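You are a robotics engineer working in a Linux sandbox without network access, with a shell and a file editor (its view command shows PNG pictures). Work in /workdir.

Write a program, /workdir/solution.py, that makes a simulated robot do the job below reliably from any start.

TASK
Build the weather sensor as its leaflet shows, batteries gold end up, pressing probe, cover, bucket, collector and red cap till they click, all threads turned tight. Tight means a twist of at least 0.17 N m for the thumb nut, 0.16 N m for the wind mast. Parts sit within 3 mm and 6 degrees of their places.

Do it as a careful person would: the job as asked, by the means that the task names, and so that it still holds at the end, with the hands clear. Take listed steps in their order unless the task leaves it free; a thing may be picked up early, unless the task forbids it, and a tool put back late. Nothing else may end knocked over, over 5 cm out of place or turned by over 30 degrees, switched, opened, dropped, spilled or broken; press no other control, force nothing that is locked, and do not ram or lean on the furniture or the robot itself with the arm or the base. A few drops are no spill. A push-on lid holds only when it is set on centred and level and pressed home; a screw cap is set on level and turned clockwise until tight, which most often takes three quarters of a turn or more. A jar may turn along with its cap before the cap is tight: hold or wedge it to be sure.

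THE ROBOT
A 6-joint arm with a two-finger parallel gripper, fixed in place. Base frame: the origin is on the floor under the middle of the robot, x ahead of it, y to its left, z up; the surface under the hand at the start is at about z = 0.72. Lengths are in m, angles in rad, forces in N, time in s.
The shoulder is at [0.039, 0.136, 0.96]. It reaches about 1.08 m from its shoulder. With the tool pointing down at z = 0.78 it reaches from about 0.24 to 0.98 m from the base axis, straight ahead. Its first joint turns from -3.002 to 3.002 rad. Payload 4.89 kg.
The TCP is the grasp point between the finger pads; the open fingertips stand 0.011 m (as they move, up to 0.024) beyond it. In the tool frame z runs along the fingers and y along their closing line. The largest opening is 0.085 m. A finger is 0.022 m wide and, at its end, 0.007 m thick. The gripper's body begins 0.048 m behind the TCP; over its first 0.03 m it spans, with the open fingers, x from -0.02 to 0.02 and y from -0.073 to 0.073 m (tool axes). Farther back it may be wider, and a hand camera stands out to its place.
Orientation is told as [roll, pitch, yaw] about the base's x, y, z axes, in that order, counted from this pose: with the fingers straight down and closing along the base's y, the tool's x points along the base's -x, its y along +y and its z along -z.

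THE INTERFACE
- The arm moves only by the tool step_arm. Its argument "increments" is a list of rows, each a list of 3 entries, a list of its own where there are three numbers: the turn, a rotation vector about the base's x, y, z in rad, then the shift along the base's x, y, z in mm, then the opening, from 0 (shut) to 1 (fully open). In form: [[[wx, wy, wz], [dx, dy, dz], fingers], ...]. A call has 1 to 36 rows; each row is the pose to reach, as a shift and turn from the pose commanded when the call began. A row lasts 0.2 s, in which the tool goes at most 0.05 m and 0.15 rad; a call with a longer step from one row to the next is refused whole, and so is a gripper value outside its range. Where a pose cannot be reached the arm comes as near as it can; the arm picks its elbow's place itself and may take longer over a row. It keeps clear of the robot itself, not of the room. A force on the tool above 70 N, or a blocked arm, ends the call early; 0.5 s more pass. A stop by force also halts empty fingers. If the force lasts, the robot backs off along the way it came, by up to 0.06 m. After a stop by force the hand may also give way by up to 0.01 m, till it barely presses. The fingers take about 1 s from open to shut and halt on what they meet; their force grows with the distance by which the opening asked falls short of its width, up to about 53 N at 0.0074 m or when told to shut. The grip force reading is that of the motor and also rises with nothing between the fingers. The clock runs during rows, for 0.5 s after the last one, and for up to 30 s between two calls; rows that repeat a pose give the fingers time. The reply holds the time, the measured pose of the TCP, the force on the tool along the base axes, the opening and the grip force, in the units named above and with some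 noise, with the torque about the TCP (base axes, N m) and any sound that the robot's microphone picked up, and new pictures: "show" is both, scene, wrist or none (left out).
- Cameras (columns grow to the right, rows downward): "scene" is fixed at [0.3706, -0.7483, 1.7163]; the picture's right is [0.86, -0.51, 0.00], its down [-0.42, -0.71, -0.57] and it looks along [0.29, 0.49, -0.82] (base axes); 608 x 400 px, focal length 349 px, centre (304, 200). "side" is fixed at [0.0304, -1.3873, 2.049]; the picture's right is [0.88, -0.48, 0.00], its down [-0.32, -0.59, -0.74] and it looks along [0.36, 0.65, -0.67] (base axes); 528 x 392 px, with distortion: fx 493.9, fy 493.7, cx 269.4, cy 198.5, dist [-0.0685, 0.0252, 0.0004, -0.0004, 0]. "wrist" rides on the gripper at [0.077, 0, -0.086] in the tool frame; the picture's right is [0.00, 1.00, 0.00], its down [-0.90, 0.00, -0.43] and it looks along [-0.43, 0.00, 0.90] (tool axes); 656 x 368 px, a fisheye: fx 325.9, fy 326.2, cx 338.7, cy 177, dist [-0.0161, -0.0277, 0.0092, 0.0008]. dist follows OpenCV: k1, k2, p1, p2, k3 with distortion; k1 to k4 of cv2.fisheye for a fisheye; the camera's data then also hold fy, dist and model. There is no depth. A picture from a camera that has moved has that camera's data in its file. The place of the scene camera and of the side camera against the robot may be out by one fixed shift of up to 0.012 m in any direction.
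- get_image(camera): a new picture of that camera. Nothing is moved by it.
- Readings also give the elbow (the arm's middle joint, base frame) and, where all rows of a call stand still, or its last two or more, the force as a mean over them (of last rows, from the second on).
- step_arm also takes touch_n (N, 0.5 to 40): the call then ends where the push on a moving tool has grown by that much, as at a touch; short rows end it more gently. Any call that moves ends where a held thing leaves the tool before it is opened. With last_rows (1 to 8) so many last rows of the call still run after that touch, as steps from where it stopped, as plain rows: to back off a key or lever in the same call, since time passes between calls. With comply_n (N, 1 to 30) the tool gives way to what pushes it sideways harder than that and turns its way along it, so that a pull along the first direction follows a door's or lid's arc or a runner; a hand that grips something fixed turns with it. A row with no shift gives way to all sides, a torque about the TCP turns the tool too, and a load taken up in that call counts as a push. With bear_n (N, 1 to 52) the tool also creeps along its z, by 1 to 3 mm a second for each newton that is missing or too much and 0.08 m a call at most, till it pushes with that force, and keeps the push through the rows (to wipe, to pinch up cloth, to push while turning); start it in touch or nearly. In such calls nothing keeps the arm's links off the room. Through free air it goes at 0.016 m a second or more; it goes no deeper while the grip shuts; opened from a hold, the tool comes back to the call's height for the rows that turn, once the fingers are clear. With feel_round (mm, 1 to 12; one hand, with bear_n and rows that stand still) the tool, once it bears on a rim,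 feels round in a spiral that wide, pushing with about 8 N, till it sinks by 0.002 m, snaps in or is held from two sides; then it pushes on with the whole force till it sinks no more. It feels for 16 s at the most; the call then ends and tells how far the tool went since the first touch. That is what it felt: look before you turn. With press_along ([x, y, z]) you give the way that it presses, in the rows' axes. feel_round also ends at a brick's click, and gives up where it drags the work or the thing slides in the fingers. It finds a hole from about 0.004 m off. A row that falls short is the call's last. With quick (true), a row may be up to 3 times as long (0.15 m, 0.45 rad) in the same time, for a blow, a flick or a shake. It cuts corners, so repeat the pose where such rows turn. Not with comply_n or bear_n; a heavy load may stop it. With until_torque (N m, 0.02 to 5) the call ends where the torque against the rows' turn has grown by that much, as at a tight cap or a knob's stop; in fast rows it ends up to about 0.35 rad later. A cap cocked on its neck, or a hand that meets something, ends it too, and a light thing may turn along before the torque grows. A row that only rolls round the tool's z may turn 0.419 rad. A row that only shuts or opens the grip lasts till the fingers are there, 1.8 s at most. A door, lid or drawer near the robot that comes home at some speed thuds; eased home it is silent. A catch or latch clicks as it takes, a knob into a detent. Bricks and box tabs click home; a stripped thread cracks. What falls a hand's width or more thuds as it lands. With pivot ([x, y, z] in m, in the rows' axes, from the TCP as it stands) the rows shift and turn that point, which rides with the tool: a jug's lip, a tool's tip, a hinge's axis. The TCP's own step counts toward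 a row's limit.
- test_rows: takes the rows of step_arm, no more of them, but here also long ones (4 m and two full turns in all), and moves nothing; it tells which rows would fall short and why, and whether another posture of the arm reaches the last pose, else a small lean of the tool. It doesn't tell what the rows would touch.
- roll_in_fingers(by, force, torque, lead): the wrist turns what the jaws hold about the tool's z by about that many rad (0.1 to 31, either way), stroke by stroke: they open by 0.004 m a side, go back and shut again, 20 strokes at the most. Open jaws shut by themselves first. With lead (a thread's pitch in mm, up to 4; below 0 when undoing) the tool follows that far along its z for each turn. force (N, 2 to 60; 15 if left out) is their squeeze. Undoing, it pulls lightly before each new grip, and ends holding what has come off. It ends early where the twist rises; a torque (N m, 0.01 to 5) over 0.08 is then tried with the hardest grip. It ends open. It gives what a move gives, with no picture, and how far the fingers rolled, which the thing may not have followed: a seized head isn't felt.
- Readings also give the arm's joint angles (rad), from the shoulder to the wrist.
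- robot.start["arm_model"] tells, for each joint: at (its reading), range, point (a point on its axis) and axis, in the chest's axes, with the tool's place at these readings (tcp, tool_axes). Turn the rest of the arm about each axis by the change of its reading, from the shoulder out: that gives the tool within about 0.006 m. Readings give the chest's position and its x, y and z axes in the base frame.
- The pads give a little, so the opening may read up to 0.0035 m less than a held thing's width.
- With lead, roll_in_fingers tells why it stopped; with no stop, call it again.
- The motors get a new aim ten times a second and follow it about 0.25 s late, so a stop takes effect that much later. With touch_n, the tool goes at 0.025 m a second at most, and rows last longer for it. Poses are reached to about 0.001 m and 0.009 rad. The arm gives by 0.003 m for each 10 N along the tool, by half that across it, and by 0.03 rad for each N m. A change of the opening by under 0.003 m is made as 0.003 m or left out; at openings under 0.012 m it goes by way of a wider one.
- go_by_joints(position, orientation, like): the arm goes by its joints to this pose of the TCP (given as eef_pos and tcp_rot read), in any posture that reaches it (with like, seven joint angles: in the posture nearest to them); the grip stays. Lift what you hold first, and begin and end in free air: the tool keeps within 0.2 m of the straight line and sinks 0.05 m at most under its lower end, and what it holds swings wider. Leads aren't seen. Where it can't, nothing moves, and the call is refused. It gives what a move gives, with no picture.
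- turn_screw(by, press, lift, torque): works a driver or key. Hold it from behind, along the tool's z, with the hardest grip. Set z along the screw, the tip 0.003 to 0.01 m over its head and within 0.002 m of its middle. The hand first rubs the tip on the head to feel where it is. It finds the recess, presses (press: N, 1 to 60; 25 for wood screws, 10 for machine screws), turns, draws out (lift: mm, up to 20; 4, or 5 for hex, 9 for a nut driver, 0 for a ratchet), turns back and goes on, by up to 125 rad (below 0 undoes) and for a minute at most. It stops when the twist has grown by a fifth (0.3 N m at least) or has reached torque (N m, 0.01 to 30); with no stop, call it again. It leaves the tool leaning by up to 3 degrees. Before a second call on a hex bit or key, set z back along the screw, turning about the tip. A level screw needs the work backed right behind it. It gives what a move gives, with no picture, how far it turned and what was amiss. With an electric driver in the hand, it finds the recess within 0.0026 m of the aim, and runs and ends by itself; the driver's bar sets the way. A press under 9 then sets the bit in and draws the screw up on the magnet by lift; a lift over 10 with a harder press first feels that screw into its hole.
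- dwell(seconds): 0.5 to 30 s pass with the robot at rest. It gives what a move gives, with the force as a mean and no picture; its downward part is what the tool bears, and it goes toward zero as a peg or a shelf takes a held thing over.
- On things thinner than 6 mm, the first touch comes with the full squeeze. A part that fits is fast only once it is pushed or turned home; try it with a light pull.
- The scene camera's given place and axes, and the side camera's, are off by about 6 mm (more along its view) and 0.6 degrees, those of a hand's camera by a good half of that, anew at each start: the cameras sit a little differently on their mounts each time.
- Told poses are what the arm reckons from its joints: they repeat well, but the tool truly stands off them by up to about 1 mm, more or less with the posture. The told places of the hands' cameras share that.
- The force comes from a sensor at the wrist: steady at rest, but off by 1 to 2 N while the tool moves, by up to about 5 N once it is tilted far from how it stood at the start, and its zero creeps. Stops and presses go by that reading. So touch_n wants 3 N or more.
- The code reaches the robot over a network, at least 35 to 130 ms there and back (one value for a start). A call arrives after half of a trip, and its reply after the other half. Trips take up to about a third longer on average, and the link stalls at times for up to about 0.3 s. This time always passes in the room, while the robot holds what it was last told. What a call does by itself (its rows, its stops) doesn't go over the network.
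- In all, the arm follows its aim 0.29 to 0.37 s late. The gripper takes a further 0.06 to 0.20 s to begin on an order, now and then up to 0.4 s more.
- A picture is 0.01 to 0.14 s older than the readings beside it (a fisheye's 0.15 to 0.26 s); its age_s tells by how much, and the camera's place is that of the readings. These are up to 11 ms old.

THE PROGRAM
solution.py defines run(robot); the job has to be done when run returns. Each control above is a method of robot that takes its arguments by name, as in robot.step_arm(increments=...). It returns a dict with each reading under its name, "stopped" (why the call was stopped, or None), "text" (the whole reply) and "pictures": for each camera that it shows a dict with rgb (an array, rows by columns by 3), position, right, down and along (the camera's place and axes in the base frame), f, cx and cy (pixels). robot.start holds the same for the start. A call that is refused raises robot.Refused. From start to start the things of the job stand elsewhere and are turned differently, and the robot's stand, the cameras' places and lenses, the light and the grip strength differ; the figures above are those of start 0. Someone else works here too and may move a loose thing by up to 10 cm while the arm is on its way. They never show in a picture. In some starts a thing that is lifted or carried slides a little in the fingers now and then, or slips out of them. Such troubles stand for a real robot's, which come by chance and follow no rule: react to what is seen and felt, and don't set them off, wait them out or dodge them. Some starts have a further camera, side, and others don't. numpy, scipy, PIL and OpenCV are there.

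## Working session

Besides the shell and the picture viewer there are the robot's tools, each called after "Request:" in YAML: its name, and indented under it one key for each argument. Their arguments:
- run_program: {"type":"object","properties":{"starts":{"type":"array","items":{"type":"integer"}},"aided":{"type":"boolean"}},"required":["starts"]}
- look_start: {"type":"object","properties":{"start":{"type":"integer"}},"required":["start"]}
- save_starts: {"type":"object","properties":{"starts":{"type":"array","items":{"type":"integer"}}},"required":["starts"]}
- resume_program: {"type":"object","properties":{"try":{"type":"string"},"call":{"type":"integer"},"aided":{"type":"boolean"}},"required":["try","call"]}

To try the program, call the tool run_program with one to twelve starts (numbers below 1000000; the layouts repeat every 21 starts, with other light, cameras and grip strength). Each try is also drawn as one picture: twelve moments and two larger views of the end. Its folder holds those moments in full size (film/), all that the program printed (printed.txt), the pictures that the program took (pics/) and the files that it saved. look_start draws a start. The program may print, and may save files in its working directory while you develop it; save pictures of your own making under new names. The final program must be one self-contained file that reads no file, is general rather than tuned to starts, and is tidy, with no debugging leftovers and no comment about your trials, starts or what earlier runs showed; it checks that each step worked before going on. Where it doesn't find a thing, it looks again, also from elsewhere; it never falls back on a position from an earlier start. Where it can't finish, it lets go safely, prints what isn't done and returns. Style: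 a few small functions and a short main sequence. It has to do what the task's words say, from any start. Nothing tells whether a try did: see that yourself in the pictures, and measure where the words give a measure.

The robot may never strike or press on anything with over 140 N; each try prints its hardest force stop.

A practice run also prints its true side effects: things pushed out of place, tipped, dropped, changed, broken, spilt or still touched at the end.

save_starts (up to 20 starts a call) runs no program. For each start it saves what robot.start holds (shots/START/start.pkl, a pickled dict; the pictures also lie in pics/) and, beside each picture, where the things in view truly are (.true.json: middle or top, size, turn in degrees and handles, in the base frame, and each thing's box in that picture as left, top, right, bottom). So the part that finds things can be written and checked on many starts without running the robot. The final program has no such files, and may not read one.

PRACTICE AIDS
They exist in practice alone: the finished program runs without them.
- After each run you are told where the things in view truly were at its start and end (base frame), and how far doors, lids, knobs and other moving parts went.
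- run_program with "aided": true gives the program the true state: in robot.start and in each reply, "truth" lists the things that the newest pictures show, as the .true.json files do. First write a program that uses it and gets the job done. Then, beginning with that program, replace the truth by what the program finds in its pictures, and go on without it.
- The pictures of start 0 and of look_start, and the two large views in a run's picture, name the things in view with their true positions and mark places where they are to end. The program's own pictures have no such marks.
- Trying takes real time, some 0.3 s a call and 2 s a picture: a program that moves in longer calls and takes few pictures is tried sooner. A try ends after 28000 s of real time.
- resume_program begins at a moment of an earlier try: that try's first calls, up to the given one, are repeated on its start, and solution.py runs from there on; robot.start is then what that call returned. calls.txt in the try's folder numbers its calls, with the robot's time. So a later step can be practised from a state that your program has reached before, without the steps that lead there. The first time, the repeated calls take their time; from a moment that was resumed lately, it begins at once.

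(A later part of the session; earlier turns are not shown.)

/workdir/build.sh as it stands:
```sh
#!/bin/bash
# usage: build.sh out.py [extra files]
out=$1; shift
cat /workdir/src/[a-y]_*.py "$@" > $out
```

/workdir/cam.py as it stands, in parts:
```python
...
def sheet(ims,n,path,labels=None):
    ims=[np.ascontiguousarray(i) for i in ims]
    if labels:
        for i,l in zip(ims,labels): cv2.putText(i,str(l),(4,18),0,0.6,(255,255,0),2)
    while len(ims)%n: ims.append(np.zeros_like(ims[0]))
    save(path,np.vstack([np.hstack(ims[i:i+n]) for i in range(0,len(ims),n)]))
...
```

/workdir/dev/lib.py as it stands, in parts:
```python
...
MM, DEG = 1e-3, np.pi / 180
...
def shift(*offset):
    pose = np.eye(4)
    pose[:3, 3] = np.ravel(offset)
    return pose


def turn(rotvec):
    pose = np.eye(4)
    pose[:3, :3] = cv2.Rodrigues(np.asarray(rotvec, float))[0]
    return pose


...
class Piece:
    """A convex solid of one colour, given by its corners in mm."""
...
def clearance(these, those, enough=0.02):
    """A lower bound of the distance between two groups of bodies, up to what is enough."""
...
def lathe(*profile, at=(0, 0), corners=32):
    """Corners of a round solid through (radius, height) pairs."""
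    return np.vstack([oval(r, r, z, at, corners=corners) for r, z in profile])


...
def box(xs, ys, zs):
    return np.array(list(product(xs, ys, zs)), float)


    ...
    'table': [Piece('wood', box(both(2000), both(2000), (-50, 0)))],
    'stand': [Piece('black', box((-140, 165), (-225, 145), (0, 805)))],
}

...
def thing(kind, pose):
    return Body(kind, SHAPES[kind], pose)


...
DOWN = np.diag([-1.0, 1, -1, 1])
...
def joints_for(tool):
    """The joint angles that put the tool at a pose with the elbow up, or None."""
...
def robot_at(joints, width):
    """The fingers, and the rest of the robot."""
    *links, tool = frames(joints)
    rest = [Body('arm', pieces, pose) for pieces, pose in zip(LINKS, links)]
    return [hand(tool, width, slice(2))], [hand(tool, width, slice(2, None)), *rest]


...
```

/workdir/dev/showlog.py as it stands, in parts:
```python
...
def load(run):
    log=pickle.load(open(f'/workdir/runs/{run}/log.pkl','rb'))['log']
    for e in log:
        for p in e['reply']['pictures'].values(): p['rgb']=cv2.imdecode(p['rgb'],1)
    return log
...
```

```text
truly, at the start (base frame, m): sensor bracket middle [0.522, -0.387, 0.791], turned -137.0 degrees; shield plate middle [0.521, -0.204, 0.728], turned 26.0 degrees; shield plate middle [0.578, -0.074, 0.728], turned -140.0 degrees; shield plate middle [0.67, 0.023, 0.728], turned 30.0 degrees; shield plate middle [0.906, -0.054, 0.728], turned 138.0 degrees; shield plate middle [0.756, -0.03, 0.728], turned -123.0 degrees; solar roof middle [0.846, -0.222, 0.727], turned 109.0 degrees; green battery middle [0.326, -0.46, 0.745], turned -136.0 degrees; green battery middle [0.323, -0.365, 0.745], turned -65.0 degrees; green battery middle [0.451, -0.596, 0.745], turned 5.0 degrees; wind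 vane middle [0.104, -0.629, 0.733], turned -66.0 degrees; cup rotor middle [0.204, -0.552, 0.742], turned -124.0 degrees; leaf guard middle [0.277, -0.672, 0.733], turned 127.0 degrees; temperature probe middle [0.656, -0.193, 0.728], turned 111.0 degrees; thumb nut middle [0.722, -0.139, 0.728], turned -52.0 degrees; thumb nut middle [0.678, -0.109, 0.728], turned 104.0 degrees
truly, at the end (base frame, m): sensor bracket middle [0.522, -0.387, 0.791], turned -137.0 degrees; shield plate middle [0.521, -0.204, 0.728], turned 26.0 degrees; shield plate middle [0.578, -0.074, 0.728], turned -140.0 degrees; shield plate middle [0.67, 0.023, 0.728], turned 30.0 degrees; shield plate middle [0.906, -0.054, 0.728], turned 138.0 degrees; shield plate middle [0.756, -0.03, 0.728], turned -123.0 degrees; solar roof middle [0.846, -0.222, 0.727], turned 109.0 degrees; green battery middle [0.326, -0.46, 0.745], turned -136.0 degrees; green battery middle [0.323, -0.365, 0.745], turned -65.0 degrees; green battery middle [0.451, -0.596, 0.745], turned 5.0 degrees; wind vane middle [0.104, -0.629, 0.733], turned -66.0 degrees; cup rotor middle [0.204, -0.552, 0.742], turned -124.0 degrees; leaf guard middle [0.277, -0.672, 0.733], turned 127.0 degrees; temperature probe middle [0.656, -0.193, 0.728], turned 111.0 degrees; thumb nut middle [0.722, -0.139, 0.728], turned -52.0 degrees; thumb nut middle [0.678, -0.109, 0.728], turned 104.0 degrees
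  #1 run<_run_code  t=6 (187.9,373.7,368.9) F=[0.0, 0.0, -0.2] Tz=0.01 w=85.3 g=0 out of reach, approached as far as the arm can: row 26 (row 26: the arm would meet the robot's body; short by 0.024 m and 0.035 rad)
  #2 run<_run_code  t=7 (188.3,373.7,368.9) F=[-0.1, -0.1, -0.4] Tz=0.02 w=85.3 g=0 out of reach, approached as far as the arm can: row 1 (row 1: the arm would meet the robot's body; short by 0.015 m and 0.087 rad)
  #3 run<_run_code  t=9 (328.7,268.5,380.3) F=[-0.5, -0.1, -0.4] Tz=0.01 w=85.3 g=0
  #4 run<_run_code  t=11 (411.5,144.9,380.0) F=[-0.3, 0.2, 0.0] Tz=0.0 w=85.3 g=0
  #5 run<_run_code  t=13 (440.2,-0.6,379.6) F=[-0.5, 0.8, -0.3] Tz=0.01 w=85.3 g=0
  #6 run<_run_code  t=15 (411.1,-145.9,379.6) F=[-0.1, 0.9, -0.1] Tz=0.01 w=85.3 g=0
  #7 run<_run_code  t=16 (328.4,-268.7,379.4) F=[-0.5, 0.3, -0.4] Tz=0.0 w=85.3 g=0
  #8 run<_run_code  t=18 (205.2,-351.4,379.6) F=[-0.6, 0.1, -0.2] Tz=0.0 w=85.3 g=0
  #9 run<_run_code  t=20 (91.1,-378.8,380.0) F=[-0.2, 0.2, -0.2] Tz=-0.03 w=85.3 g=0 out of reach, approached as far as the arm can: row 4 (row 4: the arm would meet the robot's body; short by 0.031 m and 0.087 rad)
  #10 run<_run_code  t=23 (60.3,-699.9,379.7) F=[-0.6, 0.0, -0.1] Tz=0.01 w=85.3 g=0
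  #11 run<_run_code  t=25 (299.7,-657.5,379.5) F=[-0.9, 0.0, -0.3] Tz=0.02 w=85.3 g=0
  #12 run<_run_code  t=27 (510.5,-536.0,379.8) F=[-0.7, -0.2, -0.4] Tz=-0.01 w=85.3 g=0
  #13 run<_run_code  t=29 (666.3,-349.7,380.0) F=[-0.7, -0.3, 0.0] Tz=-0.01 w=85.3 g=0
  #14 run<_run_code  t=32 (749.7,-121.0,380.3) F=[-0.6, -0.2, 0.2] Tz=-0.01 w=85.3 g=0
  #15 run<_run_code  t=34 (749.6,121.6,380.1) F=[-0.5, 0.0, -0.1] Tz=0.0 w=85.3 g=0
  #16 run<_run_code  t=36 (666.3,350.0,379.9) F=[-0.4, -0.3, -0.3] Tz=0.0 w=85.3 g=0
  #17 run<_run_code  t=38 (509.7,536.3,379.5) F=[-0.6, -0.5, 0.1] Tz=0.01 w=85.3 g=0
  #18 run<_run_code  t=41 (299.4,658.0,380.1) F=[-0.1, -0.2, -0.4] Tz=-0.02 w=85.3 g=0
  #19 run<_run_code  t=43 (59.8,699.5,380.0) F=[-0.4, -0.5, -0.2] Tz=-0.02 w=85.3 g=0
== end at call 19 real 44s cpu 1s

start 6: the program ran to its end; ended at 44 s after 20 calls; force stops 0; side effects: none; picture: runs/014_start6/film.png
truly, at the start (base frame, m): sensor bracket middle [0.608, -0.329, 0.791], turned -134.0 degrees; shield plate middle [0.579, -0.126, 0.728], turned -120.0 degrees; shield plate middle [0.81, 0.019, 0.728], turned -52.0 degrees; shield plate middle [0.875, 0.122, 0.728], turned 106.0 degrees; shield plate middle [0.818, -0.266, 0.728], turned -137.0 degrees; shield plate middle [0.936, 0.036, 0.728], turned 51.0 degrees; solar roof middle [0.948, -0.201, 0.727], turned 20.0 degrees; green battery middle [0.63, -0.428, 0.745], turned 13.0 degrees; green battery middle [0.483, -0.185, 0.745], turned -89.0 degrees; green battery middle [0.608, -0.484, 0.745], turned 112.0 degrees; wind vane middle [0.168, -0.466, 0.733], turned -132.0 degrees; cup rotor middle [0.272, -0.522, 0.742], turned 63.0 degrees; leaf guard middle [0.304, -0.692,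 0.733], turned 109.0 degrees; temperature probe middle [0.341, -0.428, 0.728], turned 16.0 degrees; thumb nut middle [0.754, -0.363, 0.728], turned 164.0 degrees; thumb nut middle [0.709, -0.426, 0.728], turned 49.0 degrees
truly, at the end (base frame, m): sensor bracket middle [0.608, -0.329, 0.791], turned -134.0 degrees; shield plate middle [0.579, -0.126, 0.728], turned -120.0 degrees; shield plate middle [0.81, 0.019, 0.728], turned -52.0 degrees; shield plate middle [0.875, 0.122, 0.728], turned 106.0 degrees; shield plate middle [0.818, -0.266, 0.728], turned -137.0 degrees; shield plate middle [0.936, 0.036, 0.728], turned 51.0 degrees; solar roof middle [0.948, -0.201, 0.727], turned 20.0 degrees; green battery middle [0.63, -0.428, 0.745], turned 13.0 degrees; green battery middle [0.483, -0.185, 0.745], turned -89.0 degrees; green battery middle [0.608, -0.484, 0.745], turned 112.0 degrees; wind vane middle [0.168, -0.466, 0.733], turned -132.0 degrees; cup rotor middle [0.272, -0.522, 0.742], turned 63.0 degrees; leaf guard middle [0.304, -0.692, 0.733], turned 109.0 degrees; temperature probe middle [0.341, -0.428, 0.728], turned 16.0 degrees; thumb nut middle [0.754, -0.363, 0.728], turned 164.0 degrees; thumb nut middle [0.709, -0.426, 0.728], turned 49.0 degrees
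; short by 0.042 m and 0.105 rad)
  #3 run<_run_code  t=6 (135.4,391.4,376.7) F=[0.4, -0.5, -0.1] Tz=0.0 w=85.1 g=0 out of reach, approached as far as the arm can: row 1 (row 1: the arm would meet the robot's body; short by 0.039 m and 0.105 rad)
  #4 run<_run_code  t=7 (137.8,391.3,376.8) F=[0.1, -0.9, -0.6] Tz=-0.01 w=85.1 g=0 out of reach, approached as far as the arm can: row 1 (row 1: the arm would meet the robot's body; short by 0.043 m and 0.105 rad)
  #5 run<_run_code  t=8 (137.7,391.4,376.8) F=[0.0, -0.9, -0.5] Tz=0.0 w=85.1 g=0 out of reach, approached as far as the arm can: row 1 (row 1: the arm would meet the robot's body; short by 0.042 m and 0.105 rad)
  #6 run<_run_code  t=9 (137.7,391.3,376.8) F=[-0.2, -0.9, -0.5] Tz=0.0 w=85.1 g=0 out of reach, approached as far as the arm can: row 1 (row 1: the arm would meet the robot's body; short by 0.044 m and 0.105 rad)
  #7 run<_run_code  t=10 (137.7,391.4,376.8) F=[0.1, -1.0, -0.3] Tz=0.0 w=85.1 g=0 out of reach, approached as far as the arm can: row 1 (row 1: the arm would meet the robot's body; short by 0.043 m and 0.105 rad)
  #8 run<_run_code  t=11 (137.7,391.4,376.8) F=[0.0, -0.9, -0.7] Tz=0.0 w=85.1 g=0 out of reach, approached as far as the arm can: row 1 (row 1: the arm would meet the robot's body; short by 0.044 m and 0.105 rad)
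  #9 run<_run_code  t=12 (137.7,391.4,376.8) F=[0.0, -1.0, -0.4] Tz=0.0 w=85.1 g=0 out of reach, approached as far as the arm can: row 1 (row 1: the arm would meet the robot's body; short by 0.044 m and 0.105 rad)
  #10 run<_run_code  t=20 (409.5,-539.5,397.3) F=[0.6, -0.1, 0.2] Tz=0.0 w=85.1 g=0
  #11 run<_run_code  t=23 (59.3,-700.4,379.8) F=[0.3, -0.2, -0.3] Tz=-0.01 w=85.1 g=0
  #12 run<_run_code  t=25 (298.9,-658.4,379.6) F=[-0.1, 0.1, 0.1] Tz=0.0 w=85.1 g=0
  #13 run<_run_code  t=28 (509.4,-536.5,379.2) F=[-0.2, 0.0, -0.2] Tz=0.0 w=85.1 g=0
  #14 run<_run_code  t=30 (665.4,-350.5,379.4) F=[-0.1, -0.5, 0.1] Tz=-0.01 w=85.1 g=0
  #15 run<_run_code  t=32 (748.6,-122.1,379.5) F=[0.3, -0.1, 0.2] Tz=-0.01 w=85.1 g=0
  #16 run<_run_code  t=35 (748.4,121.3,379.2) F=[0.4, -0.5, 0.2] Tz=-0.01 w=85.1 g=0
  #17 run<_run_code  t=37 (664.9,349.3,379.6) F=[0.1, -0.4, -0.3] Tz=-0.01 w=85.1 g=0
  #18 run<_run_code  t=40 (509.5,535.6,378.9) F=[0.0, -0.7, -0.3] Tz=-0.01 w=85.1 g=0
  #19 run<_run_code  t=42 (298.3,657.1,379.8) F=[0.5, -0.5, -0.3] Tz=0.0 w=85.1 g=0
  #20 run<_run_code  t=44 (59.3,699.4,379.7) F=[0.8, 0.1, -0.1] Tz=0.0 w=85.1 g=0
== end at call 20 real 46s cpu 1s

start 7: the program ran to its end; ended at 41 s after 19 calls; force stops 0; side effects: none; picture: runs/014_start7/film.png
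truly, at the start (base frame, m): sensor bracket middle [0.742, -0.329, 0.791], turned -135.0 degrees; shield plate middle [0.936, -0.287, 0.728], turned -142.0 degrees; shield plate middle [0.729, -0.094, 0.728], turned -131.0 degrees; shield plate middle [0.953, 0.16, 0.728], turned 59.0 degrees; shield plate middle [0.834, -0.025, 0.728], turned -121.0 degrees; shield plate middle [1.096, 0.038, 0.728], turned 8.0 degrees; solar roof middle [0.948, -0.123, 0.727], turned 37.0 degrees; green battery middle [0.498, -0.263, 0.745], turned -162.0 degrees; green battery middle [0.541, -0.388, 0.745], turned 37.0 degrees; green battery middle [0.456, -0.615, 0.745], turned 91.0 degrees; wind vane middle [0.381, -0.415, 0.733], turned -142.0 degrees; cup rotor middle [0.522, -0.522, 0.742], turned 151.0 degrees; leaf guard middle [0.346, -0.611, 0.733], turned 43.0 degrees; temperature probe middle [0.641, -0.144, 0.728], turned 25.0 degrees; thumb nut middle [1.021, -0.011, 0.728], turned 101.0 degrees; thumb nut middle [0.692, -0.178, 0.728], turned -177.0 degrees
truly, at the end (base frame, m): sensor bracket middle [0.742, -0.329, 0.791], turned -135.0 degrees; shield plate middle [0.936, -0.287, 0.728], turned -142.0 degrees; shield plate middle [0.729, -0.094, 0.728], turned -131.0 degrees; shield plate middle [0.953, 0.16, 0.728], turned 59.0 degrees; shield plate middle [0.834, -0.025, 0.728], turned -121.0 degrees; shield plate middle [1.096, 0.038, 0.728], turned 8.0 degrees; solar roof middle [0.948, -0.123, 0.727], turned 37.0 degrees; green battery middle [0.498, -0.263, 0.745], turned -162.0 degrees; green battery middle [0.541, -0.388, 0.745], turned 37.0 degrees; green battery middle [0.456, -0.615, 0.745], turned 91.0 degrees; wind vane middle [0.381,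 -0.415, 0.733], turned -142.0 degrees; cup rotor middle [0.522, -0.522, 0.742], turned 151.0 degrees; leaf guard middle [0.346, -0.611, 0.733], turned 43.0 degrees; temperature probe middle [0.641, -0.144, 0.728], turned 25.0 degrees; thumb nut middle [1.021, -0.011, 0.728], turned 101.0 degrees; thumb nut middle [0.692, -0.178, 0.728], turned -177.0 degrees
  #1 run<_run_code  t=4 (173.8,379.6,361.2) F=[0.4, 0.1, -0.2] Tz=-0.02 w=85.1 g=0 out of reach, approached as far as the arm can: row 17 (row 17: the arm would meet the robot's body; short by 0.041 m and 0.087 rad)
  #2 run<_run_code  t=5 (174.1,379.5,361.1) F=[-0.1, 0.1, 0.1] Tz=-0.02 w=85.1 g=0 out of reach, approached as far as the arm can: row 1 (row 1: the arm would meet the robot's body; short by 0.024 m and 0.07 rad)
  #3 run<_run_code  t=6 (175.3,379.2,361.2) F=[-0.2, -0.1, 0.1] Tz=-0.01 w=85.1 g=0 out of reach, approached as far as the arm can: row 1 (row 1: the arm would meet the robot's body; short by 0.038 m and 0.105 rad)
  #4 run<_run_code  t=7 (175.8,377.9,361.3) F=[-0.4, 0.1, 0.1] Tz=-0.01 w=85.1 g=0 out of reach, approached as far as the arm can: row 1 (row 1: the arm would meet the robot's body; short by 0.042 m and 0.105 rad)
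  #5 run<_run_code  t=10 (440.2,0.2,380.3) F=[0.2, 0.2, 0.4] Tz=-0.02 w=85.1 g=0
  #6 run<_run_code  t=12 (411.6,-145.5,380.6) F=[-0.1, 0.2, -0.5] Tz=0.0 w=85.1 g=0
  #7 run<_run_code  t=14 (329.1,-268.4,380.7) F=[-0.1, 0.4, -0.5] Tz=-0.01 w=85.1 g=0
  #8 run<_run_code  t=16 (206.1,-351.0,380.3) F=[-0.1, -0.3, 0.2] Tz=-0.01 w=85.1 g=0
  #9 run<_run_code  t=17 (90.3,-378.3,380.5) F=[-0.1, 0.2, -0.5] Tz=0.0 w=85.1 g=0 out of reach, approached as far as the arm can: row 4 (row 4: the arm would meet the robot's body; short by 0.03 m and 0.07 rad)
  #10 run<_run_code  t=20 (59.7,-699.5,379.5) F=[-0.4, 0.2, -0.5] Tz=-0.02 w=85.1 g=0
  #11 run<_run_code  t=22 (299.7,-657.5,380.4) F=[-0.5, -0.1, -0.5] Tz=-0.02 w=85.1 g=0
  #12 run<_run_code  t=25 (509.8,-536.4,380.0) F=[-0.5, -0.1, -0.4] Tz=-0.01 w=85.1 g=0
  #13 run<_run_code  t=27 (665.9,-349.8,379.8) F=[-0.3, -0.3, -0.7] Tz=-0.01 w=85.1 g=0
  #14 run<_run_code  t=29 (749.0,-121.8,380.0) F=[-0.3, -0.4, -0.5] Tz=-0.02 w=85.1 g=0
  #15 run<_run_code  t=32 (749.1,121.6,380.0) F=[-0.6, 0.3, -0.3] Tz=-0.01 w=85.1 g=0
  #16 run<_run_code  t=34 (666.2,350.0,379.8) F=[-0.2, 0.1, -0.2] Tz=-0.02 w=85.1 g=0
  #17 run<_run_code  t=36 (509.6,535.6,379.6) F=[0.4, -0.1, -0.4] Tz=-0.01 w=85.1 g=0
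  #18 run<_run_code  t=39 (299.2,657.5,380.0) F=[0.2, 0.1, -0.7] Tz=-0.01 w=85.1 g=0
  #19 run<_run_code  t=41 (60.0,699.9,380.2) F=[-0.4, 0.5, -0.5] Tz=-0.01 w=85.1 g=0
== end at call 19 real 39s cpu 1s

start 8: the program ran to its end; ended at 42 s after 20 calls; force stops 0; side effects: none; picture: runs/014_start8/film.png
truly, at the start (base frame, m): sensor bracket middle [0.534, 0.251, 0.791], turned -45.0 degrees; shield plate middle [0.332, 0.242, 0.728], turned -57.0 degrees; shield plate middle [0.154, 0.311, 0.728], turned -13.0 degrees; shield plate middle [0.081, 0.434, 0.728], turned 0.0 degrees; shield plate middle [0.403, 0.623, 0.728], turned -165.0 degrees; shield plate middle [0.208, 0.518, 0.728], turned -169.0 degrees; solar roof middle [0.284, 0.421, 0.727], turned 102.0 degrees; green battery middle [0.643, 0.277, 0.745], turned -69.0 degrees; green battery middle [0.706, 0.312, 0.745], turned 72.0 degrees; green battery middle [0.606, 0.312, 0.745], turned -125.0 degrees; wind vane middle [0.766, -0.177, 0.733], turned -120.0 degrees; cup rotor middle [0.69, -0.042, 0.742], turned -50.0 degrees; leaf guard middle [0.943, -0.02, 0.733], turned -98.0 degrees; temperature probe middle [0.405, 0.095, 0.728], turned 117.0 degrees; thumb nut middle [0.555, 0.427, 0.728], turned 135.0 degrees; thumb nut middle [0.43, 0.178, 0.728], turned 162.0 degrees
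truly, at the end (base frame, m): sensor bracket middle [0.534, 0.251, 0.791], turned -45.0 degrees; shield plate middle [0.332, 0.242, 0.728], turned -57.0 degrees; shield plate middle [0.154, 0.311, 0.728], turned -13.0 degrees; shield plate middle [0.081, 0.434, 0.728], turned 0.0 degrees; shield plate middle [0.403, 0.623, 0.728], turned -165.0 degrees; shield plate middle [0.208, 0.518, 0.728], turned -169.0 degrees; solar roof middle [0.284, 0.421, 0.727], turned 102.0 degrees; green battery middle [0.643, 0.277, 0.745], turned -69.0 degrees; green battery middle [0.706, 0.312, 0.745], turned 72.0 degrees; green battery middle [0.606, 0.312, 0.745], turned -125.0 degrees; wind vane middle [0.766, -0.177, 0.733], turned -120.0 degrees; cup rotor middle [0.69, -0.042, 0.742], turned -50.0 degrees; leaf guard middle [0.943, -0.02, 0.733], turned -98.0 degrees; temperature probe middle [0.405, 0.095, 0.728], turned 117.0 degrees; thumb nut middle [0.555, 0.427, 0.728], turned 135.0 degrees; thumb nut middle [0.43, 0.178, 0.728], turned 162.0 degrees
et the robot's body; short by 0.034 m and 0.122 rad)
  #3 run<_run_code  t=4 (161.4,378.8,336.5) F=[0.6, 0.3, -0.2] Tz=0.0 w=85.2 g=0 out of reach, approached as far as the arm can: row 1 (row 1: the arm would meet the robot's body; short by 0.042 m and 0.035 rad)
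  #4 run<_run_code  t=5 (162.3,378.9,336.2) F=[0.1, 0.6, -0.1] Tz=-0.01 w=85.2 g=0 out of reach, approached as far as the arm can: row 1 (row 1: the arm would meet the robot's body; short by 0.039 m and 0.052 rad)
  #5 run<_run_code  t=6 (162.3,378.9,336.2) F=[0.3, 0.2, -0.2] Tz=-0.01 w=85.2 g=0 out of reach, approached as far as the arm can: row 1 (row 1: the arm would meet the robot's body; short by 0.043 m and 0.07 rad)
  #6 run<_run_code  t=7 (162.3,378.9,336.2) F=[0.0, 0.7, 0.0] Tz=-0.01 w=85.2 g=0 out of reach, approached as far as the arm can: row 1 (row 1: the arm would meet the robot's body; short by 0.045 m and 0.087 rad)
  #7 run<_run_code  t=8 (162.3,378.9,336.2) F=[0.2, 0.2, -0.1] Tz=0.0 w=85.2 g=0 out of reach, approached as far as the arm can: row 1 (row 1: the arm would meet the robot's body; short by 0.044 m and 0.087 rad)
  #8 run<_run_code  t=9 (162.3,378.9,336.2) F=[0.1, 0.3, 0.0] Tz=-0.01 w=85.2 g=0 out of reach, approached as far as the arm can: row 1 (row 1: the arm would meet the robot's body; short by 0.045 m and 0.105 rad)
  #9 run<_run_code  t=10 (162.3,378.9,336.2) F=[0.2, 0.2, -0.2] Tz=0.0 w=85.2 g=0 out of reach, approached as far as the arm can: row 1 (row 1: the arm would meet the robot's body; short by 0.044 m and 0.105 rad)
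  #10 run<_run_code  t=18 (376.1,-564.8,389.2) F=[0.4, 0.1, 0.3] Tz=0.02 w=85.2 g=0
  #11 run<_run_code  t=21 (60.1,-700.5,379.9) F=[0.5, 0.7, 0.2] Tz=0.01 w=85.2 g=0
  #12 run<_run_code  t=23 (299.8,-657.8,379.4) F=[0.1, 0.5, 0.0] Tz=0.02 w=85.2 g=0
  #13 run<_run_code  t=26 (510.1,-536.1,380.4) F=[0.3, 0.3, -0.5] Tz=0.0 w=85.2 g=0
  #14 run<_run_code  t=28 (666.5,-349.7,379.9) F=[0.2, 0.1, -0.3] Tz=0.02 w=85.2 g=0
  #15 run<_run_code  t=30 (749.3,-121.3,379.8) F=[0.4, -0.1, -0.4] Tz=-0.01 w=85.2 g=0
  #16 run<_run_code  t=33 (749.1,121.8,379.7) F=[0.6, 0.1, -0.4] Tz=0.01 w=85.2 g=0
  #17 run<_run_code  t=35 (666.4,349.7,380.0) F=[0.1, -0.1, -0.3] Tz=0.01 w=85.2 g=0
  #18 run<_run_code  t=37 (509.4,535.8,379.9) F=[0.6, 0.1, 0.0] Tz=0.0 w=85.2 g=0
  #19 run<_run_code  t=40 (299.1,657.9,379.4) F=[0.0, 0.1, -0.3] Tz=0.0 w=85.2 g=0
  #20 run<_run_code  t=42 (60.2,700.0,379.6) F=[1.2, 0.9, -0.1] Tz=0.0 w=85.2 g=0
== end at call 20 real 46s cpu 1s

start 9: the program ran to its end; ended at 44 s after 20 calls; force stops 0; side effects: none; picture: runs/014_start9/film.png
truly, at the start (base frame, m): sensor bracket middle [0.705, -0.05, 0.791], turned -90.0 degrees; shield plate middle [0.545, 0.085, 0.728], turned -91.0 degrees; shield plate middle [0.615, 0.219, 0.728], turned 48.0 degrees; shield plate middle [0.581, 0.332, 0.728], turned 177.0 degrees; shield plate middle [0.851, 0.236, 0.728], turned 109.0 degrees; shield plate middle [0.591, 0.427, 0.728], turned 3.0 degrees; solar roof middle [0.771, 0.421, 0.727], turned 100.0 degrees; green battery middle [0.495, -0.051, 0.745], turned -104.0 degrees; green battery middle [0.619, -0.315, 0.745], turned 129.0 degrees; green battery middle [0.882, -0.329, 0.745], turned -115.0 degrees; wind vane middle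 [0.501, -0.267, 0.733], turned -95.0 degrees; cup rotor middle [0.555, -0.466, 0.742], turned 110.0 degrees; leaf guard middle [0.713, -0.506, 0.733], turned 133.0 degrees; temperature probe middle [0.86, 0.138, 0.728], turned -9.0 degrees; thumb nut middle [0.59, -0.004, 0.728], turned -32.0 degrees; thumb nut middle [0.817, -0.14, 0.728], turned 99.0 degrees
truly, at the end (base frame, m): sensor bracket middle [0.705, -0.05, 0.791], turned -90.0 degrees; shield plate middle [0.545, 0.085, 0.728], turned -91.0 degrees; shield plate middle [0.615, 0.219, 0.728], turned 48.0 degrees; shield plate middle [0.581, 0.332, 0.728], turned 177.0 degrees; shield plate middle [0.851, 0.236, 0.728], turned 109.0 degrees; shield plate middle [0.591, 0.427, 0.728], turned 3.0 degrees; solar roof middle [0.771, 0.421, 0.727], turned 100.0 degrees; green battery middle [0.495, -0.051, 0.745], turned -104.0 degrees; green battery middle [0.619, -0.315, 0.745], turned 129.0 degrees; green battery middle [0.882, -0.329, 0.745], turned -115.0 degrees; wind vane middle [0.501, -0.267, 0.733], turned -95.0 degrees; cup rotor middle [0.555, -0.466, 0.742], turned 110.0 degrees; leaf guard middle [0.713, -0.506, 0.733], turned 133.0 degrees; temperature probe middle [0.86, 0.138, 0.728], turned -9.0 degrees; thumb nut middle [0.59, -0.004, 0.728], turned -32.0 degrees; thumb nut middle [0.817, -0.14, 0.728], turned 99.0 degrees
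body; short by 0.032 m and 0.07 rad)
  #3 run<_run_code  t=6 (154.6,386.6,372.9) F=[-0.5, -0.1, 0.0] Tz=-0.01 w=85.2 g=0 out of reach, approached as far as the arm can: row 1 (row 1: the arm would meet the robot's body; short by 0.042 m and 0.105 rad)
  #4 run<_run_code  t=7 (154.6,386.6,372.9) F=[-0.9, 0.1, 0.5] Tz=-0.01 w=85.2 g=0 out of reach, approached as far as the arm can: row 1 (row 1: the arm would meet the robot's body; short by 0.042 m and 0.105 rad)
  #5 run<_run_code  t=8 (154.6,386.6,372.9) F=[-0.9, 0.1, 0.5] Tz=-0.01 w=85.2 g=0 out of reach, approached as far as the arm can: row 1 (row 1: the arm would meet the robot's body; short by 0.044 m and 0.105 rad)
  #6 run<_run_code  t=9 (156.4,385.8,373.6) F=[-0.2, 0.1, 0.3] Tz=-0.01 w=85.2 g=0 out of reach, approached as far as the arm can: row 1 (row 1: the arm would meet the robot's body; short by 0.042 m and 0.105 rad)
  #7 run<_run_code  t=10 (156.3,385.9,373.4) F=[-0.4, 0.8, 0.3] Tz=0.0 w=85.2 g=0 out of reach, approached as far as the arm can: row 1 (row 1: the arm would meet the robot's body; short by 0.044 m and 0.105 rad)
  #8 run<_run_code  t=11 (156.3,385.9,373.5) F=[-0.3, 0.3, 0.3] Tz=0.0 w=85.2 g=0 out of reach, approached as far as the arm can: row 1 (row 1: the arm would meet the robot's body; short by 0.043 m and 0.105 rad)
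  #9 run<_run_code  t=12 (156.3,385.9,373.5) F=[-0.3, 0.2, 0.5] Tz=-0.01 w=85.2 g=0 out of reach, approached as far as the arm can: row 1 (row 1: the arm would meet the robot's body; short by 0.045 m and 0.105 rad)
  #10 run<_run_code  t=20 (404.5,-541.9,397.5) F=[0.7, 0.3, -0.2] Tz=0.02 w=85.2 g=0
  #11 run<_run_code  t=23 (59.9,-700.3,379.8) F=[0.2, -0.5, 0.3] Tz=-0.01 w=85.2 g=0
  #12 run<_run_code  t=25 (299.4,-657.9,379.8) F=[0.6, -0.8, 0.3] Tz=0.01 w=85.2 g=0
  #13 run<_run_code  t=28 (510.0,-536.1,379.4) F=[-0.1, -0.2, -0.4] Tz=-0.01 w=85.2 g=0
  #14 run<_run_code  t=30 (666.1,-350.1,379.6) F=[0.1, 0.4, 0.5] Tz=0.01 w=85.2 g=0
  #15 run<_run_code  t=32 (749.6,-121.8,379.3) F=[0.0, -0.2, -0.2] Tz=0.0 w=85.2 g=0
  #16 run<_run_code  t=35 (749.1,121.4,379.7) F=[0.8, 0.1, -0.6] Tz=0.01 w=85.2 g=0
  #17 run<_run_code  t=37 (666.0,349.6,379.6) F=[0.0, 0.3, 0.2] Tz=-0.01 w=85.2 g=0
  #18 run<_run_code  t=39 (509.3,535.6,379.5) F=[0.4, -0.3, 0.3] Tz=-0.01 w=85.2 g=0
  #19 run<_run_code  t=42 (299.1,657.7,379.6) F=[0.1, -0.8, 0.7] Tz=0.01 w=85.2 g=0
  #20 run<_run_code  t=44 (60.2,699.4,379.2) F=[0.6, -0.2, 0.3] Tz=0.0 w=85.2 g=0
== end at call 20 real 46s cpu 1s

start 10: the program ran to its end; ended at 42 s after 19 calls; force stops 0; side effects: none; picture: runs/014_start10/film.png
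truly, at the start (base frame, m): sensor bracket middle [0.697, 0.246, 0.791], turned -91.0 degrees; shield plate middle [0.529, 0.301, 0.728], turned -89.0 degrees; shield plate middle [0.534, 0.486, 0.728], turned -75.0 degrees; shield plate middle [0.832, 0.618, 0.728], turned -104.0 degrees; shield plate middle [0.697, 0.575, 0.728], turned -82.0 degrees; shield plate middle [0.672, 0.765, 0.728], turned -24.0 degrees; solar roof middle [0.536, 0.631, 0.727], turned 98.0 degrees; green battery middle [0.593, 0.297, 0.745], turned -40.0 degrees; green battery middle [0.541, 0.193, 0.745], turned -160.0 degrees; green battery middle [0.634, 0.467, 0.745], turned 87.0 degrees; wind vane middle [0.503, -0.04, 0.733], turned 74.0 degrees; cup rotor middle [0.636, -0.04, 0.742], turned -106.0 degrees; leaf guard middle [0.92, -0.14, 0.733], turned -84.0 degrees; temperature probe middle [0.52, 0.098, 0.728], turned -62.0 degrees; thumb nut middle [0.775, 0.523, 0.728], turned 94.0 degrees; thumb nut middle [0.811, 0.287, 0.728], turned -96.0 degrees
truly, at the end (base frame, m): sensor bracket middle [0.697, 0.246, 0.791], turned -91.0 degrees; shield plate middle [0.529, 0.301, 0.728], turned -89.0 degrees; shield plate middle [0.534, 0.486, 0.728], turned -75.0 degrees; shield plate middle [0.832, 0.618, 0.728], turned -104.0 degrees; shield plate middle [0.697, 0.575, 0.728], turned -82.0 degrees; shield plate middle [0.672, 0.765, 0.728], turned -24.0 degrees; solar roof middle [0.536, 0.631, 0.727], turned 98.0 degrees; green battery middle [0.593, 0.297, 0.745], turned -40.0 degrees; green battery middle [0.541, 0.193, 0.745], turned -160.0 degrees; green battery middle [0.634, 0.467, 0.745], turned 87.0 degrees; wind vane middle [0.503, -0.04, 0.733], turned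 74.0 degrees; cup rotor middle [0.636, -0.04, 0.742], turned -106.0 degrees; leaf guard middle [0.92, -0.14, 0.733], turned -84.0 degrees; temperature probe middle [0.52, 0.098, 0.728], turned -62.0 degrees; thumb nut middle [0.775, 0.523, 0.728], turned 94.0 degrees; thumb nut middle [0.811, 0.287, 0.728], turned -96.0 degrees
  #1 run<_run_code  t=3 (244.5,331.3,370.5) F=[0.5, -0.1, 0.0] Tz=0.0 w=85.1 g=0 out of reach, approached as far as the arm can: row 12 (row 12: the arm would meet the robot's body; short by 0.022 m and 0.052 rad)
  #2 run<_run_code  t=4 (244.7,331.1,370.4) F=[0.5, -0.2, -0.2] Tz=-0.01 w=85.1 g=0 out of reach, approached as far as the arm can: row 1 (row 1: the arm would meet the robot's body; short by 0.022 m and 0.017 rad)
  #3 run<_run_code  t=6 (329.3,268.8,379.1) F=[-0.2, 0.0, 0.2] Tz=-0.01 w=85.1 g=0
  #4 run<_run_code  t=8 (411.3,145.5,379.3) F=[0.0, 0.2, 0.1] Tz=-0.01 w=85.1 g=0
  #5 run<_run_code  t=10 (440.2,0.2,379.3) F=[-0.1, 0.5, 0.1] Tz=0.0 w=85.1 g=0
  #6 run<_run_code  t=12 (411.3,-145.4,378.9) F=[0.0, 0.2, 0.2] Tz=0.0 w=85.1 g=0
  #7 run<_run_code  t=14 (328.7,-268.4,379.5) F=[0.3, 0.0, -0.1] Tz=-0.01 w=85.1 g=0
  #8 run<_run_code  t=16 (205.9,-350.8,379.6) F=[0.3, 0.3, 0.1] Tz=-0.02 w=85.1 g=0
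  #9 run<_run_code  t=17 (91.4,-378.5,379.6) F=[0.2, 0.0, 0.1] Tz=0.01 w=85.1 g=0 out of reach, approached as far as the arm can: row 4 (row 4: the arm would meet the robot's body; short by 0.031 m and 0.087 rad)
  #10 run<_run_code  t=20 (60.4,-699.4,379.6) F=[0.0, 0.1, 0.3] Tz=-0.02 w=85.1 g=0
  #11 run<_run_code  t=23 (299.7,-657.7,379.7) F=[-0.1, -0.1, -0.1] Tz=-0.01 w=85.1 g=0
  #12 run<_run_code  t=25 (510.2,-535.8,379.3) F=[-0.3, -0.3, 0.4] Tz=-0.03 w=85.1 g=0
  #13 run<_run_code  t=27 (666.3,-349.5,379.1) F=[0.1, -0.2, 0.1] Tz=-0.03 w=85.1 g=0
  #14 run<_run_code  t=30 (749.6,-121.2,379.6) F=[0.0, 0.3, 0.1] Tz=-0.01 w=85.1 g=0
  #15 run<_run_code  t=32 (749.9,121.8,379.5) F=[0.3, -0.2, 0.3] Tz=-0.02 w=85.1 g=0
  #16 run<_run_code  t=34 (665.9,350.6,379.2) F=[0.2, -0.4, 0.0] Tz=-0.03 w=85.1 g=0
  #17 run<_run_code  t=37 (510.0,536.5,380.0) F=[0.3, -0.2, 0.3] Tz=-0.03 w=85.1 g=0
  #18 run<_run_code  t=39 (299.3,657.9,379.3) F=[0.2, 0.2, -0.4] Tz=-0.01 w=85.1 g=0
  #19 run<_run_code  t=42 (60.2,699.9,380.3) F=[0.5, 0.2, 0.0] Tz=-0.01 w=85.1 g=0
== end at call 19 real 40s cpu 1s

start 11: the program ran to its end; ended at 45 s after 19 calls; force stops 0; side effects: none; picture: runs/014_start11/film.png
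truly, at the start (base frame, m): sensor bracket middle [0.726, -0.324, 0.791], turned 47.0 degrees; shield plate middle [0.677, -0.086, 0.728], turned -122.0 degrees; shield plate middle [0.768, 0.003, 0.728], turned -141.0 degrees; shield plate middle [0.9, 0.121, 0.728], turned -129.0 degrees; shield plate middle [0.859, -0.046, 0.728], turned 71.0 degrees; shield plate middle [0.95, 0.05, 0.728], turned -142.0 degrees; solar roof middle [0.962, -0.113, 0.727], turned 165.0 degrees; green battery middle [0.586, -0.524, 0.745], turned 0.0 degrees; green battery middle [0.749, -0.177, 0.745], turned 140.0 degrees; green battery middle [0.385, -0.544, 0.745], turned -137.0 degrees; wind vane middle [0.294, -0.399, 0.733], turned -149.0 degrees; cup rotor middle [0.461, -0.61, 0.742], turned -76.0 degrees; leaf guard middle [0.318, -0.517, 0.733], turned 139.0 degrees; temperature probe middle [0.662, -0.244, 0.728], turned -126.0 degrees; thumb nut middle [0.944, -0.26, 0.728], turned -116.0 degrees; thumb nut middle [0.747, -0.433, 0.728], turned 38.0 degrees
truly, at the end (base frame, m): sensor bracket middle [0.726, -0.324, 0.791], turned 47.0 degrees; shield plate middle [0.677, -0.086, 0.728], turned -122.0 degrees; shield plate middle [0.768, 0.003, 0.728], turned -141.0 degrees; shield plate middle [0.9, 0.121, 0.728], turned -129.0 degrees; shield plate middle [0.859, -0.046, 0.728], turned 71.0 degrees; shield plate middle [0.95, 0.05, 0.728], turned -142.0 degrees; solar roof middle [0.962, -0.113, 0.727], turned 165.0 degrees; green battery middle [0.586, -0.524, 0.745], turned 0.0 degrees; green battery middle [0.749, -0.177, 0.745], turned 140.0 degrees; green battery middle [0.385, -0.544, 0.745], turned -137.0 degrees; wind vane middle [0.294, -0.399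, 0.733], turned -149.0 degrees; cup rotor middle [0.461, -0.61, 0.742], turned -76.0 degrees; leaf guard middle [0.318, -0.517, 0.733], turned 139.0 degrees; temperature probe middle [0.662, -0.244, 0.728], turned -126.0 degrees; thumb nut middle [0.944, -0.26, 0.728], turned -116.0 degrees; thumb nut middle [0.747, -0.433, 0.728], turned 38.0 degrees
  #1 run<_run_code  t=6 (191.3,372.6,375.0) F=[0.0, 0.2, -0.2] Tz=0.01 w=85.1 g=0 out of reach, approached as far as the arm can: row 28 (row 28: the arm would meet the robot's body; short by 0.028 m and 0.035 rad)
  #2 run<_run_code  t=7 (191.7,372.5,375.1) F=[0.1, 0.1, 0.0] Tz=0.01 w=85.1 g=0 out of reach, approached as far as the arm can: row 1 (row 1: the arm would meet the robot's body; short by 0.013 m and 0.105 rad)
  #3 run<_run_code  t=10 (328.8,268.9,380.0) F=[0.5, 1.1, -1.0] Tz=0.0 w=85.1 g=0
  #4 run<_run_code  t=11 (411.7,145.3,380.4) F=[0.1, 0.3, -0.3] Tz=0.01 w=85.1 g=0
  #5 run<_run_code  t=13 (439.9,-0.5,379.8) F=[0.4, 0.7, -0.8] Tz=0.0 w=85.1 g=0
  #6 run<_run_code  t=15 (411.5,-145.4,380.1) F=[0.4, 0.5, 0.2] Tz=0.02 w=85.1 g=0
  #7 run<_run_code  t=17 (328.6,-268.8,380.0) F=[0.4, 0.4, -0.5] Tz=0.01 w=85.1 g=0
  #8 run<_run_code  t=19 (205.7,-351.0,380.1) F=[1.4, -0.1, -0.9] Tz=0.01 w=85.1 g=0
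  #9 run<_run_code  t=21 (91.6,-378.4,380.7) F=[1.4, 0.4, -0.4] Tz=0.0 w=85.1 g=0 out of reach, approached as far as the arm can: row 4 (row 4: the arm would meet the robot's body; short by 0.031 m and 0.087 rad)
  #10 run<_run_code  t=24 (59.5,-699.9,379.2) F=[0.0, 0.5, -0.5] Tz=0.01 w=85.1 g=0
  #11 run<_run_code  t=26 (298.8,-657.1,379.1) F=[0.3, 0.5, -0.5] Tz=0.02 w=85.1 g=0
  #12 run<_run_code  t=28 (509.9,-536.1,378.9) F=[0.2, -0.4, 0.1] Tz=0.01 w=85.1 g=0
  #13 run<_run_code  t=31 (666.2,-349.7,379.5) F=[0.3, -0.8, -0.4] Tz=0.01 w=85.1 g=0
  #14 run<_run_code  t=33 (748.7,-121.6,379.5) F=[0.0, -0.7, 0.3] Tz=0.02 w=85.1 g=0
  #15 run<_run_code  t=35 (749.0,121.6,379.4) F=[1.4, -0.9, -0.4] Tz=0.0 w=85.1 g=0
  #16 run<_run_code  t=38 (666.1,350.4,379.0) F=[0.4, 0.0, -0.9] Tz=0.01 w=85.1 g=0
  #17 run<_run_code  t=40 (509.6,536.1,379.8) F=[2.2, -0.4, -0.1] Tz=0.0 w=85.1 g=0
  #18 run<_run_code  t=42 (299.1,657.7,379.6) F=[0.5, -0.1, -1.1] Tz=0.0 w=85.1 g=0
  #19 run<_run_code  t=45 (59.9,700.0,379.4) F=[1.6, 0.5, -0.8] Tz=0.01 w=85.1 g=0
== end at call 19 real 44s cpu 1s
```

```bash
cd /workdir && python - <<'E'
import cv2,numpy as np,glob,json
ims=[]
for s in range(41):
    f=sorted(glob.glob(f'shots/{s}/pics/*side.png'))
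    if f and len(ims)<6:
        im=cv2.resize(cv2.imread(f[0]),(528,392)); cv2.putText(im,str(s),(5,20),0,.7,(0,255,255),2); ims.append(im)
        print(s,np.round(json.load(open(f[0][:-4]+'.json'))['position'],2),np.round(json.load(open(f[0].replace('side','scene')[:-4]+'.json'))['position'],2))
cv2.imwrite('v/a.png',np.vstack([np.hstack(ims[i:i+3]) for i in range(0,6,3)]))
E
ls -la --time-style=full-iso runs/014_start{0,1,2,3,11}/printed.txt | cut -c30-
```

```text
0 [ 0.03 -1.39  2.05] [ 0.37 -0.75  1.72]
1 [-0.21 -0.25  1.46] [1.16 0.7  1.56]
2 [ 0.06 -1.25  1.59] [0.29 0.59 1.41]
3 [ 0.4  -0.26  1.7 ] [0.15 0.76 1.66]
4 [-0.02  1.17  2.06] [0.24 0.66 1.57]
5 [-0.6  -0.83  1.55] [0.98 0.77 1.55]
 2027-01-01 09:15:46.189391816 +0000 runs/014_start0/printed.txt
 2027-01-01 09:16:03.685392554 +0000 runs/014_start1/printed.txt
 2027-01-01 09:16:01.397392458 +0000 runs/014_start11/printed.txt
 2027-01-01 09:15:47.533391873 +0000 runs/014_start2/printed.txt
 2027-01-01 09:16:17.373393132 +0000 runs/014_start3/printed.txt
```

View /workdir/v/a.png

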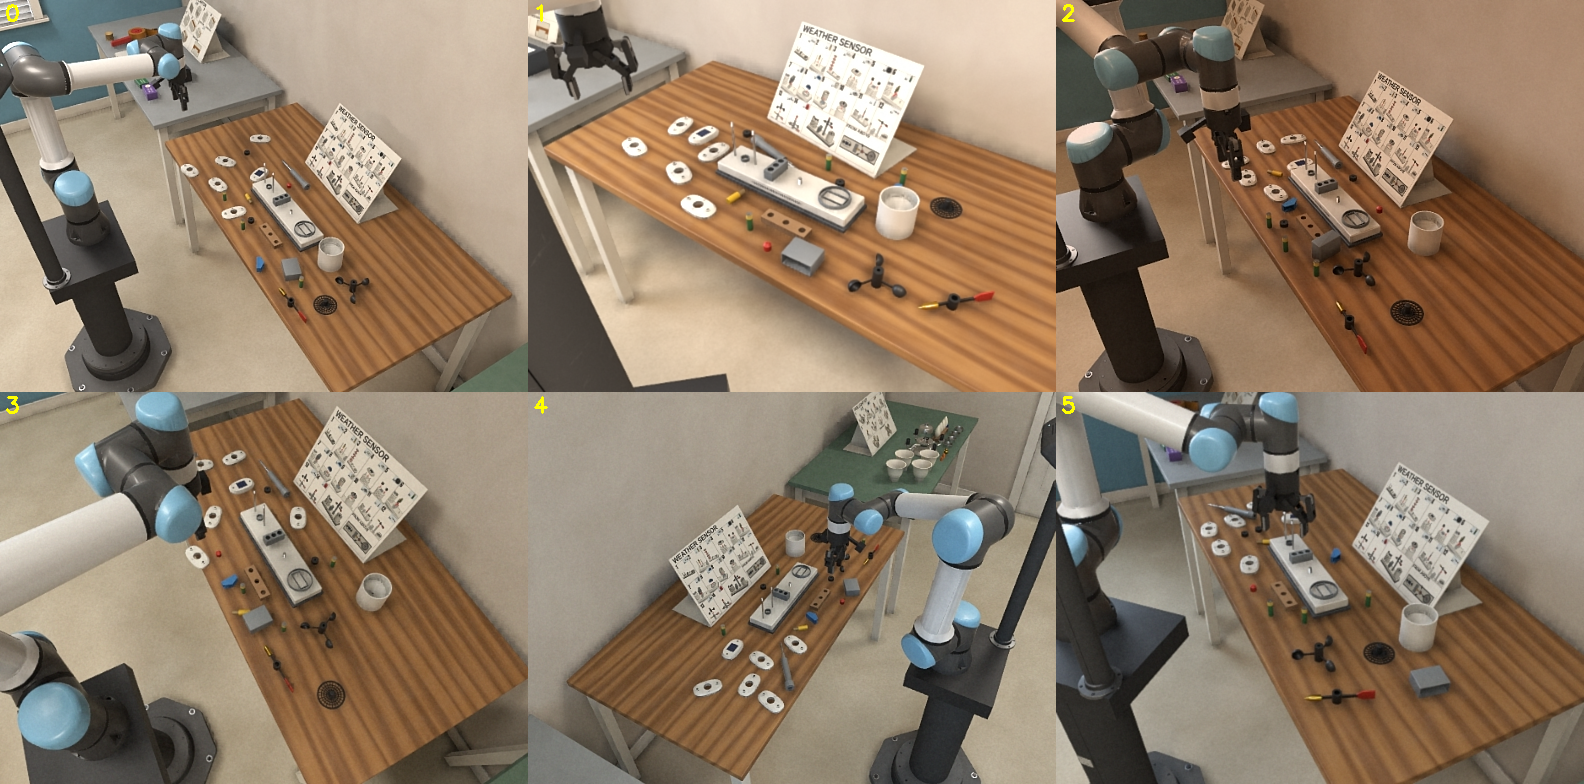

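```bash
cd /workdir && ./build.sh dev/lib.py && cat > /tmp/t.py <<'E'
import sys,glob,json,re; sys.path.insert(0,'/workdir/dev')
from lib import *
def ray(s,uv):
    c=json.load(open(glob.glob(f'shots/{s}/pics/*side.json')[0])); K=np.array([[c['f'],0,c['cx']],[0,c.get('fy',c['f']),c['cy']],[0,0,1]])
    p=cv2.undistortPoints(np.float32([[uv]]),K,np.array(c.get('dist',[0]*5),float)).ravel() if c.get('model')!='fisheye' else cv2.fisheye.undistortPoints(np.float32([[uv]]),K,np.array(c['dist'],float)).ravel()
    return np.array(c['position']),np.c_[c['right'],c['down'],c['along']]@np.r_[p,1]
for s,uv in ((0,(60,280)),(4,(475,246)),(5,(43,296))):
    o,d=ray(s,uv); print(s,(o+d*(.808-o[2])/d[2]).round(3))
o,d=ray(4,(520,60)); print((o+d*(-.18-o[1])/d[1]).round(3))
o,d=ray(0,(3,78)); print((o+d*(-.18-o[1])/d[1]).round(3))
pole=thing('stand',np.eye(4)); pole.pieces=[Piece('black',lathe((22,805),(22,1800),at=(-95,-180),corners=12))]
for p in [(131.5,392.2,379.6),(223.6,351.6,367),(89.3,-378.2,380.2),(178.2,377.9,361.6),(161.4,378.8,336.5),(244.5,331.3,370.5),(60,-700,380),(205,-351,380),(329,268,380)]:
    az=np.arctan2(p[1],p[0]-60); j=joints_for(shift(np.array(p)*MM+[0,0,.72])@turn(az*Z)@DOWN); f,rest=robot_at(j,.085)
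    print(p,j.round(2),[round(clearance([b],[pole],.3)*1e3) for b in rest])
for r,az,z in [(.31,73,.76),(.31,90,.76),(.31,73,.85),(.38,90,.9),(.45,-86,.76),(.45,-86,.9),(.46,90,1.1),(.46,70,1.1),(.46,-90,1.1),(.5,-90,1.1),(.5,75,1.1)]:
    j=joints_for(shift(.06,0,z)@turn(az*DEG*Z)@shift(r,0,0)@DOWN); f,rest=robot_at(j,.085); print(r,az,z,j.round(2),[round(clearance([b],[pole],.3)*1e3) for b in rest])
E
python /tmp/t.py
```

```text
0 [-0.083 -0.198  0.808]
4 [-0.101 -0.17   0.808]
5 [-0.099 -0.161  0.808]
[-0.034 -0.18   1.482]
[-0.021 -0.18   1.5  ]
(131.5, 392.2, 379.6) [ 1.05 -0.28  1.92  1.64  1.57 -0.34] [300, 62, 34, 300]
(223.6, 351.6, 367) [ 0.78 -0.3   1.97  1.66  1.57 -0.35] [300, 104, 29, 300]
(89.3, -378.2, 380.2) [-1.85 -0.33  1.95  1.62  1.57 -0.36] [166, 202, 17, 163]
(178.2, 377.9, 361.6) [ 0.92 -0.28  1.96  1.69  1.57 -0.35] [300, 84, 34, 300]
(161.4, 378.8, 336.5) [ 0.96 -0.28  2.03  1.75  1.57 -0.35] [300, 77, 31, 300]
(244.5, 331.3, 370.5) [ 0.7  -0.33  1.97  1.65  1.57 -0.36] [300, 115, 19, 300]
(60, -700, 380) [-1.76  0.48  1.08  1.56  1.57 -0.19] [300, 169, 39, 300]
(205, -351, 380) [-1.54 -0.33  1.95  1.62  1.57 -0.36] [242, 229, 74, 228]
(329, 268, 380) [ 0.42 -0.33  1.95  1.62  1.57 -0.36] [300, 167, 31, 300]
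0.31 73 0.76 [ 0.83  0.17  2.69  2.86  1.57 -0.45] [300, 168, 214, 300]
0.31 90 0.76 [ 1.12  0.17  2.69  2.86  1.57 -0.45] [300, 143, 210, 300]
0.31 73 0.85 [ 0.83 -0.22  2.59  2.38  1.57 -0.45] [300, 119, 42, 300]
0.38 90 0.9 [ 1.21 -0.13  2.36  2.23  1.57 -0.36] [300, 92, 82, 300]
0.45 -86 0.76 [-1.8   0.38  2.31  2.69  1.57 -0.3 ] [218, 170, 33, 179]
0.45 -86 0.9 [-1.8   0.05  2.19  2.24  1.57 -0.3 ] [218, 206, 28, 179]
0.46 90 1.1 [ 1.28 -0.12  1.79  1.67  1.57 -0.3 ] [300, 88, 92, 300]
0.46 70 1.1 [ 0.93 -0.12  1.79  1.67  1.57 -0.3 ] [300, 139, 101, 300]
0.46 -90 1.1 [-1.87 -0.12  1.79  1.67  1.57 -0.3 ] [207, 200, 31, 171]
0.5 -90 1.1 [-1.84 -0.02  1.7   1.68  1.57 -0.27] [235, 202, 29, 197]
0.5 75 1.1 [ 1.04 -0.02  1.7   1.68  1.57 -0.27] [300, 149, 137, 300]
```

```bash
cd /workdir && python - <<'E'
p='src/b_shapes.py'; s=open(p).read()
s=s.replace("""    'stand': [Piece('black', box((-140, 165), (-225, 145), (0, 805)))],
""","""    'stand': [Piece('black', box((-140, 165), (-225, 145), (0, 805))),
              Piece('black', lathe((45, 805), (45, 1600), at=(-95, -180), corners=12))],
""")
open(p,'w').write(s)
E
./build.sh dev/lib.py; cat > /tmp/t.py <<'E'
import sys; sys.path[:0]=['/workdir/dev','/workdir']
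from showlog import *
ims=[];lab=[]
for s,idx in ((2,(3,5,13)),(5,(4,6,12)),(7,(5,12,13)),(11,(5,12,14))):
    log=load(f'014_start{s}')
    for i in idx: ims.append(np.ascontiguousarray(cv2.resize(log[i]['reply']['pictures']['wrist']['rgb'][::-1,::-1],None,fx=.8,fy=.8,interpolation=cv2.INTER_AREA))); lab.append(f'{s}/{i}')
K.sheet(ims,3,'/workdir/v/a.png',lab)
E
python /tmp/t.py
```

```text
(no output)
```

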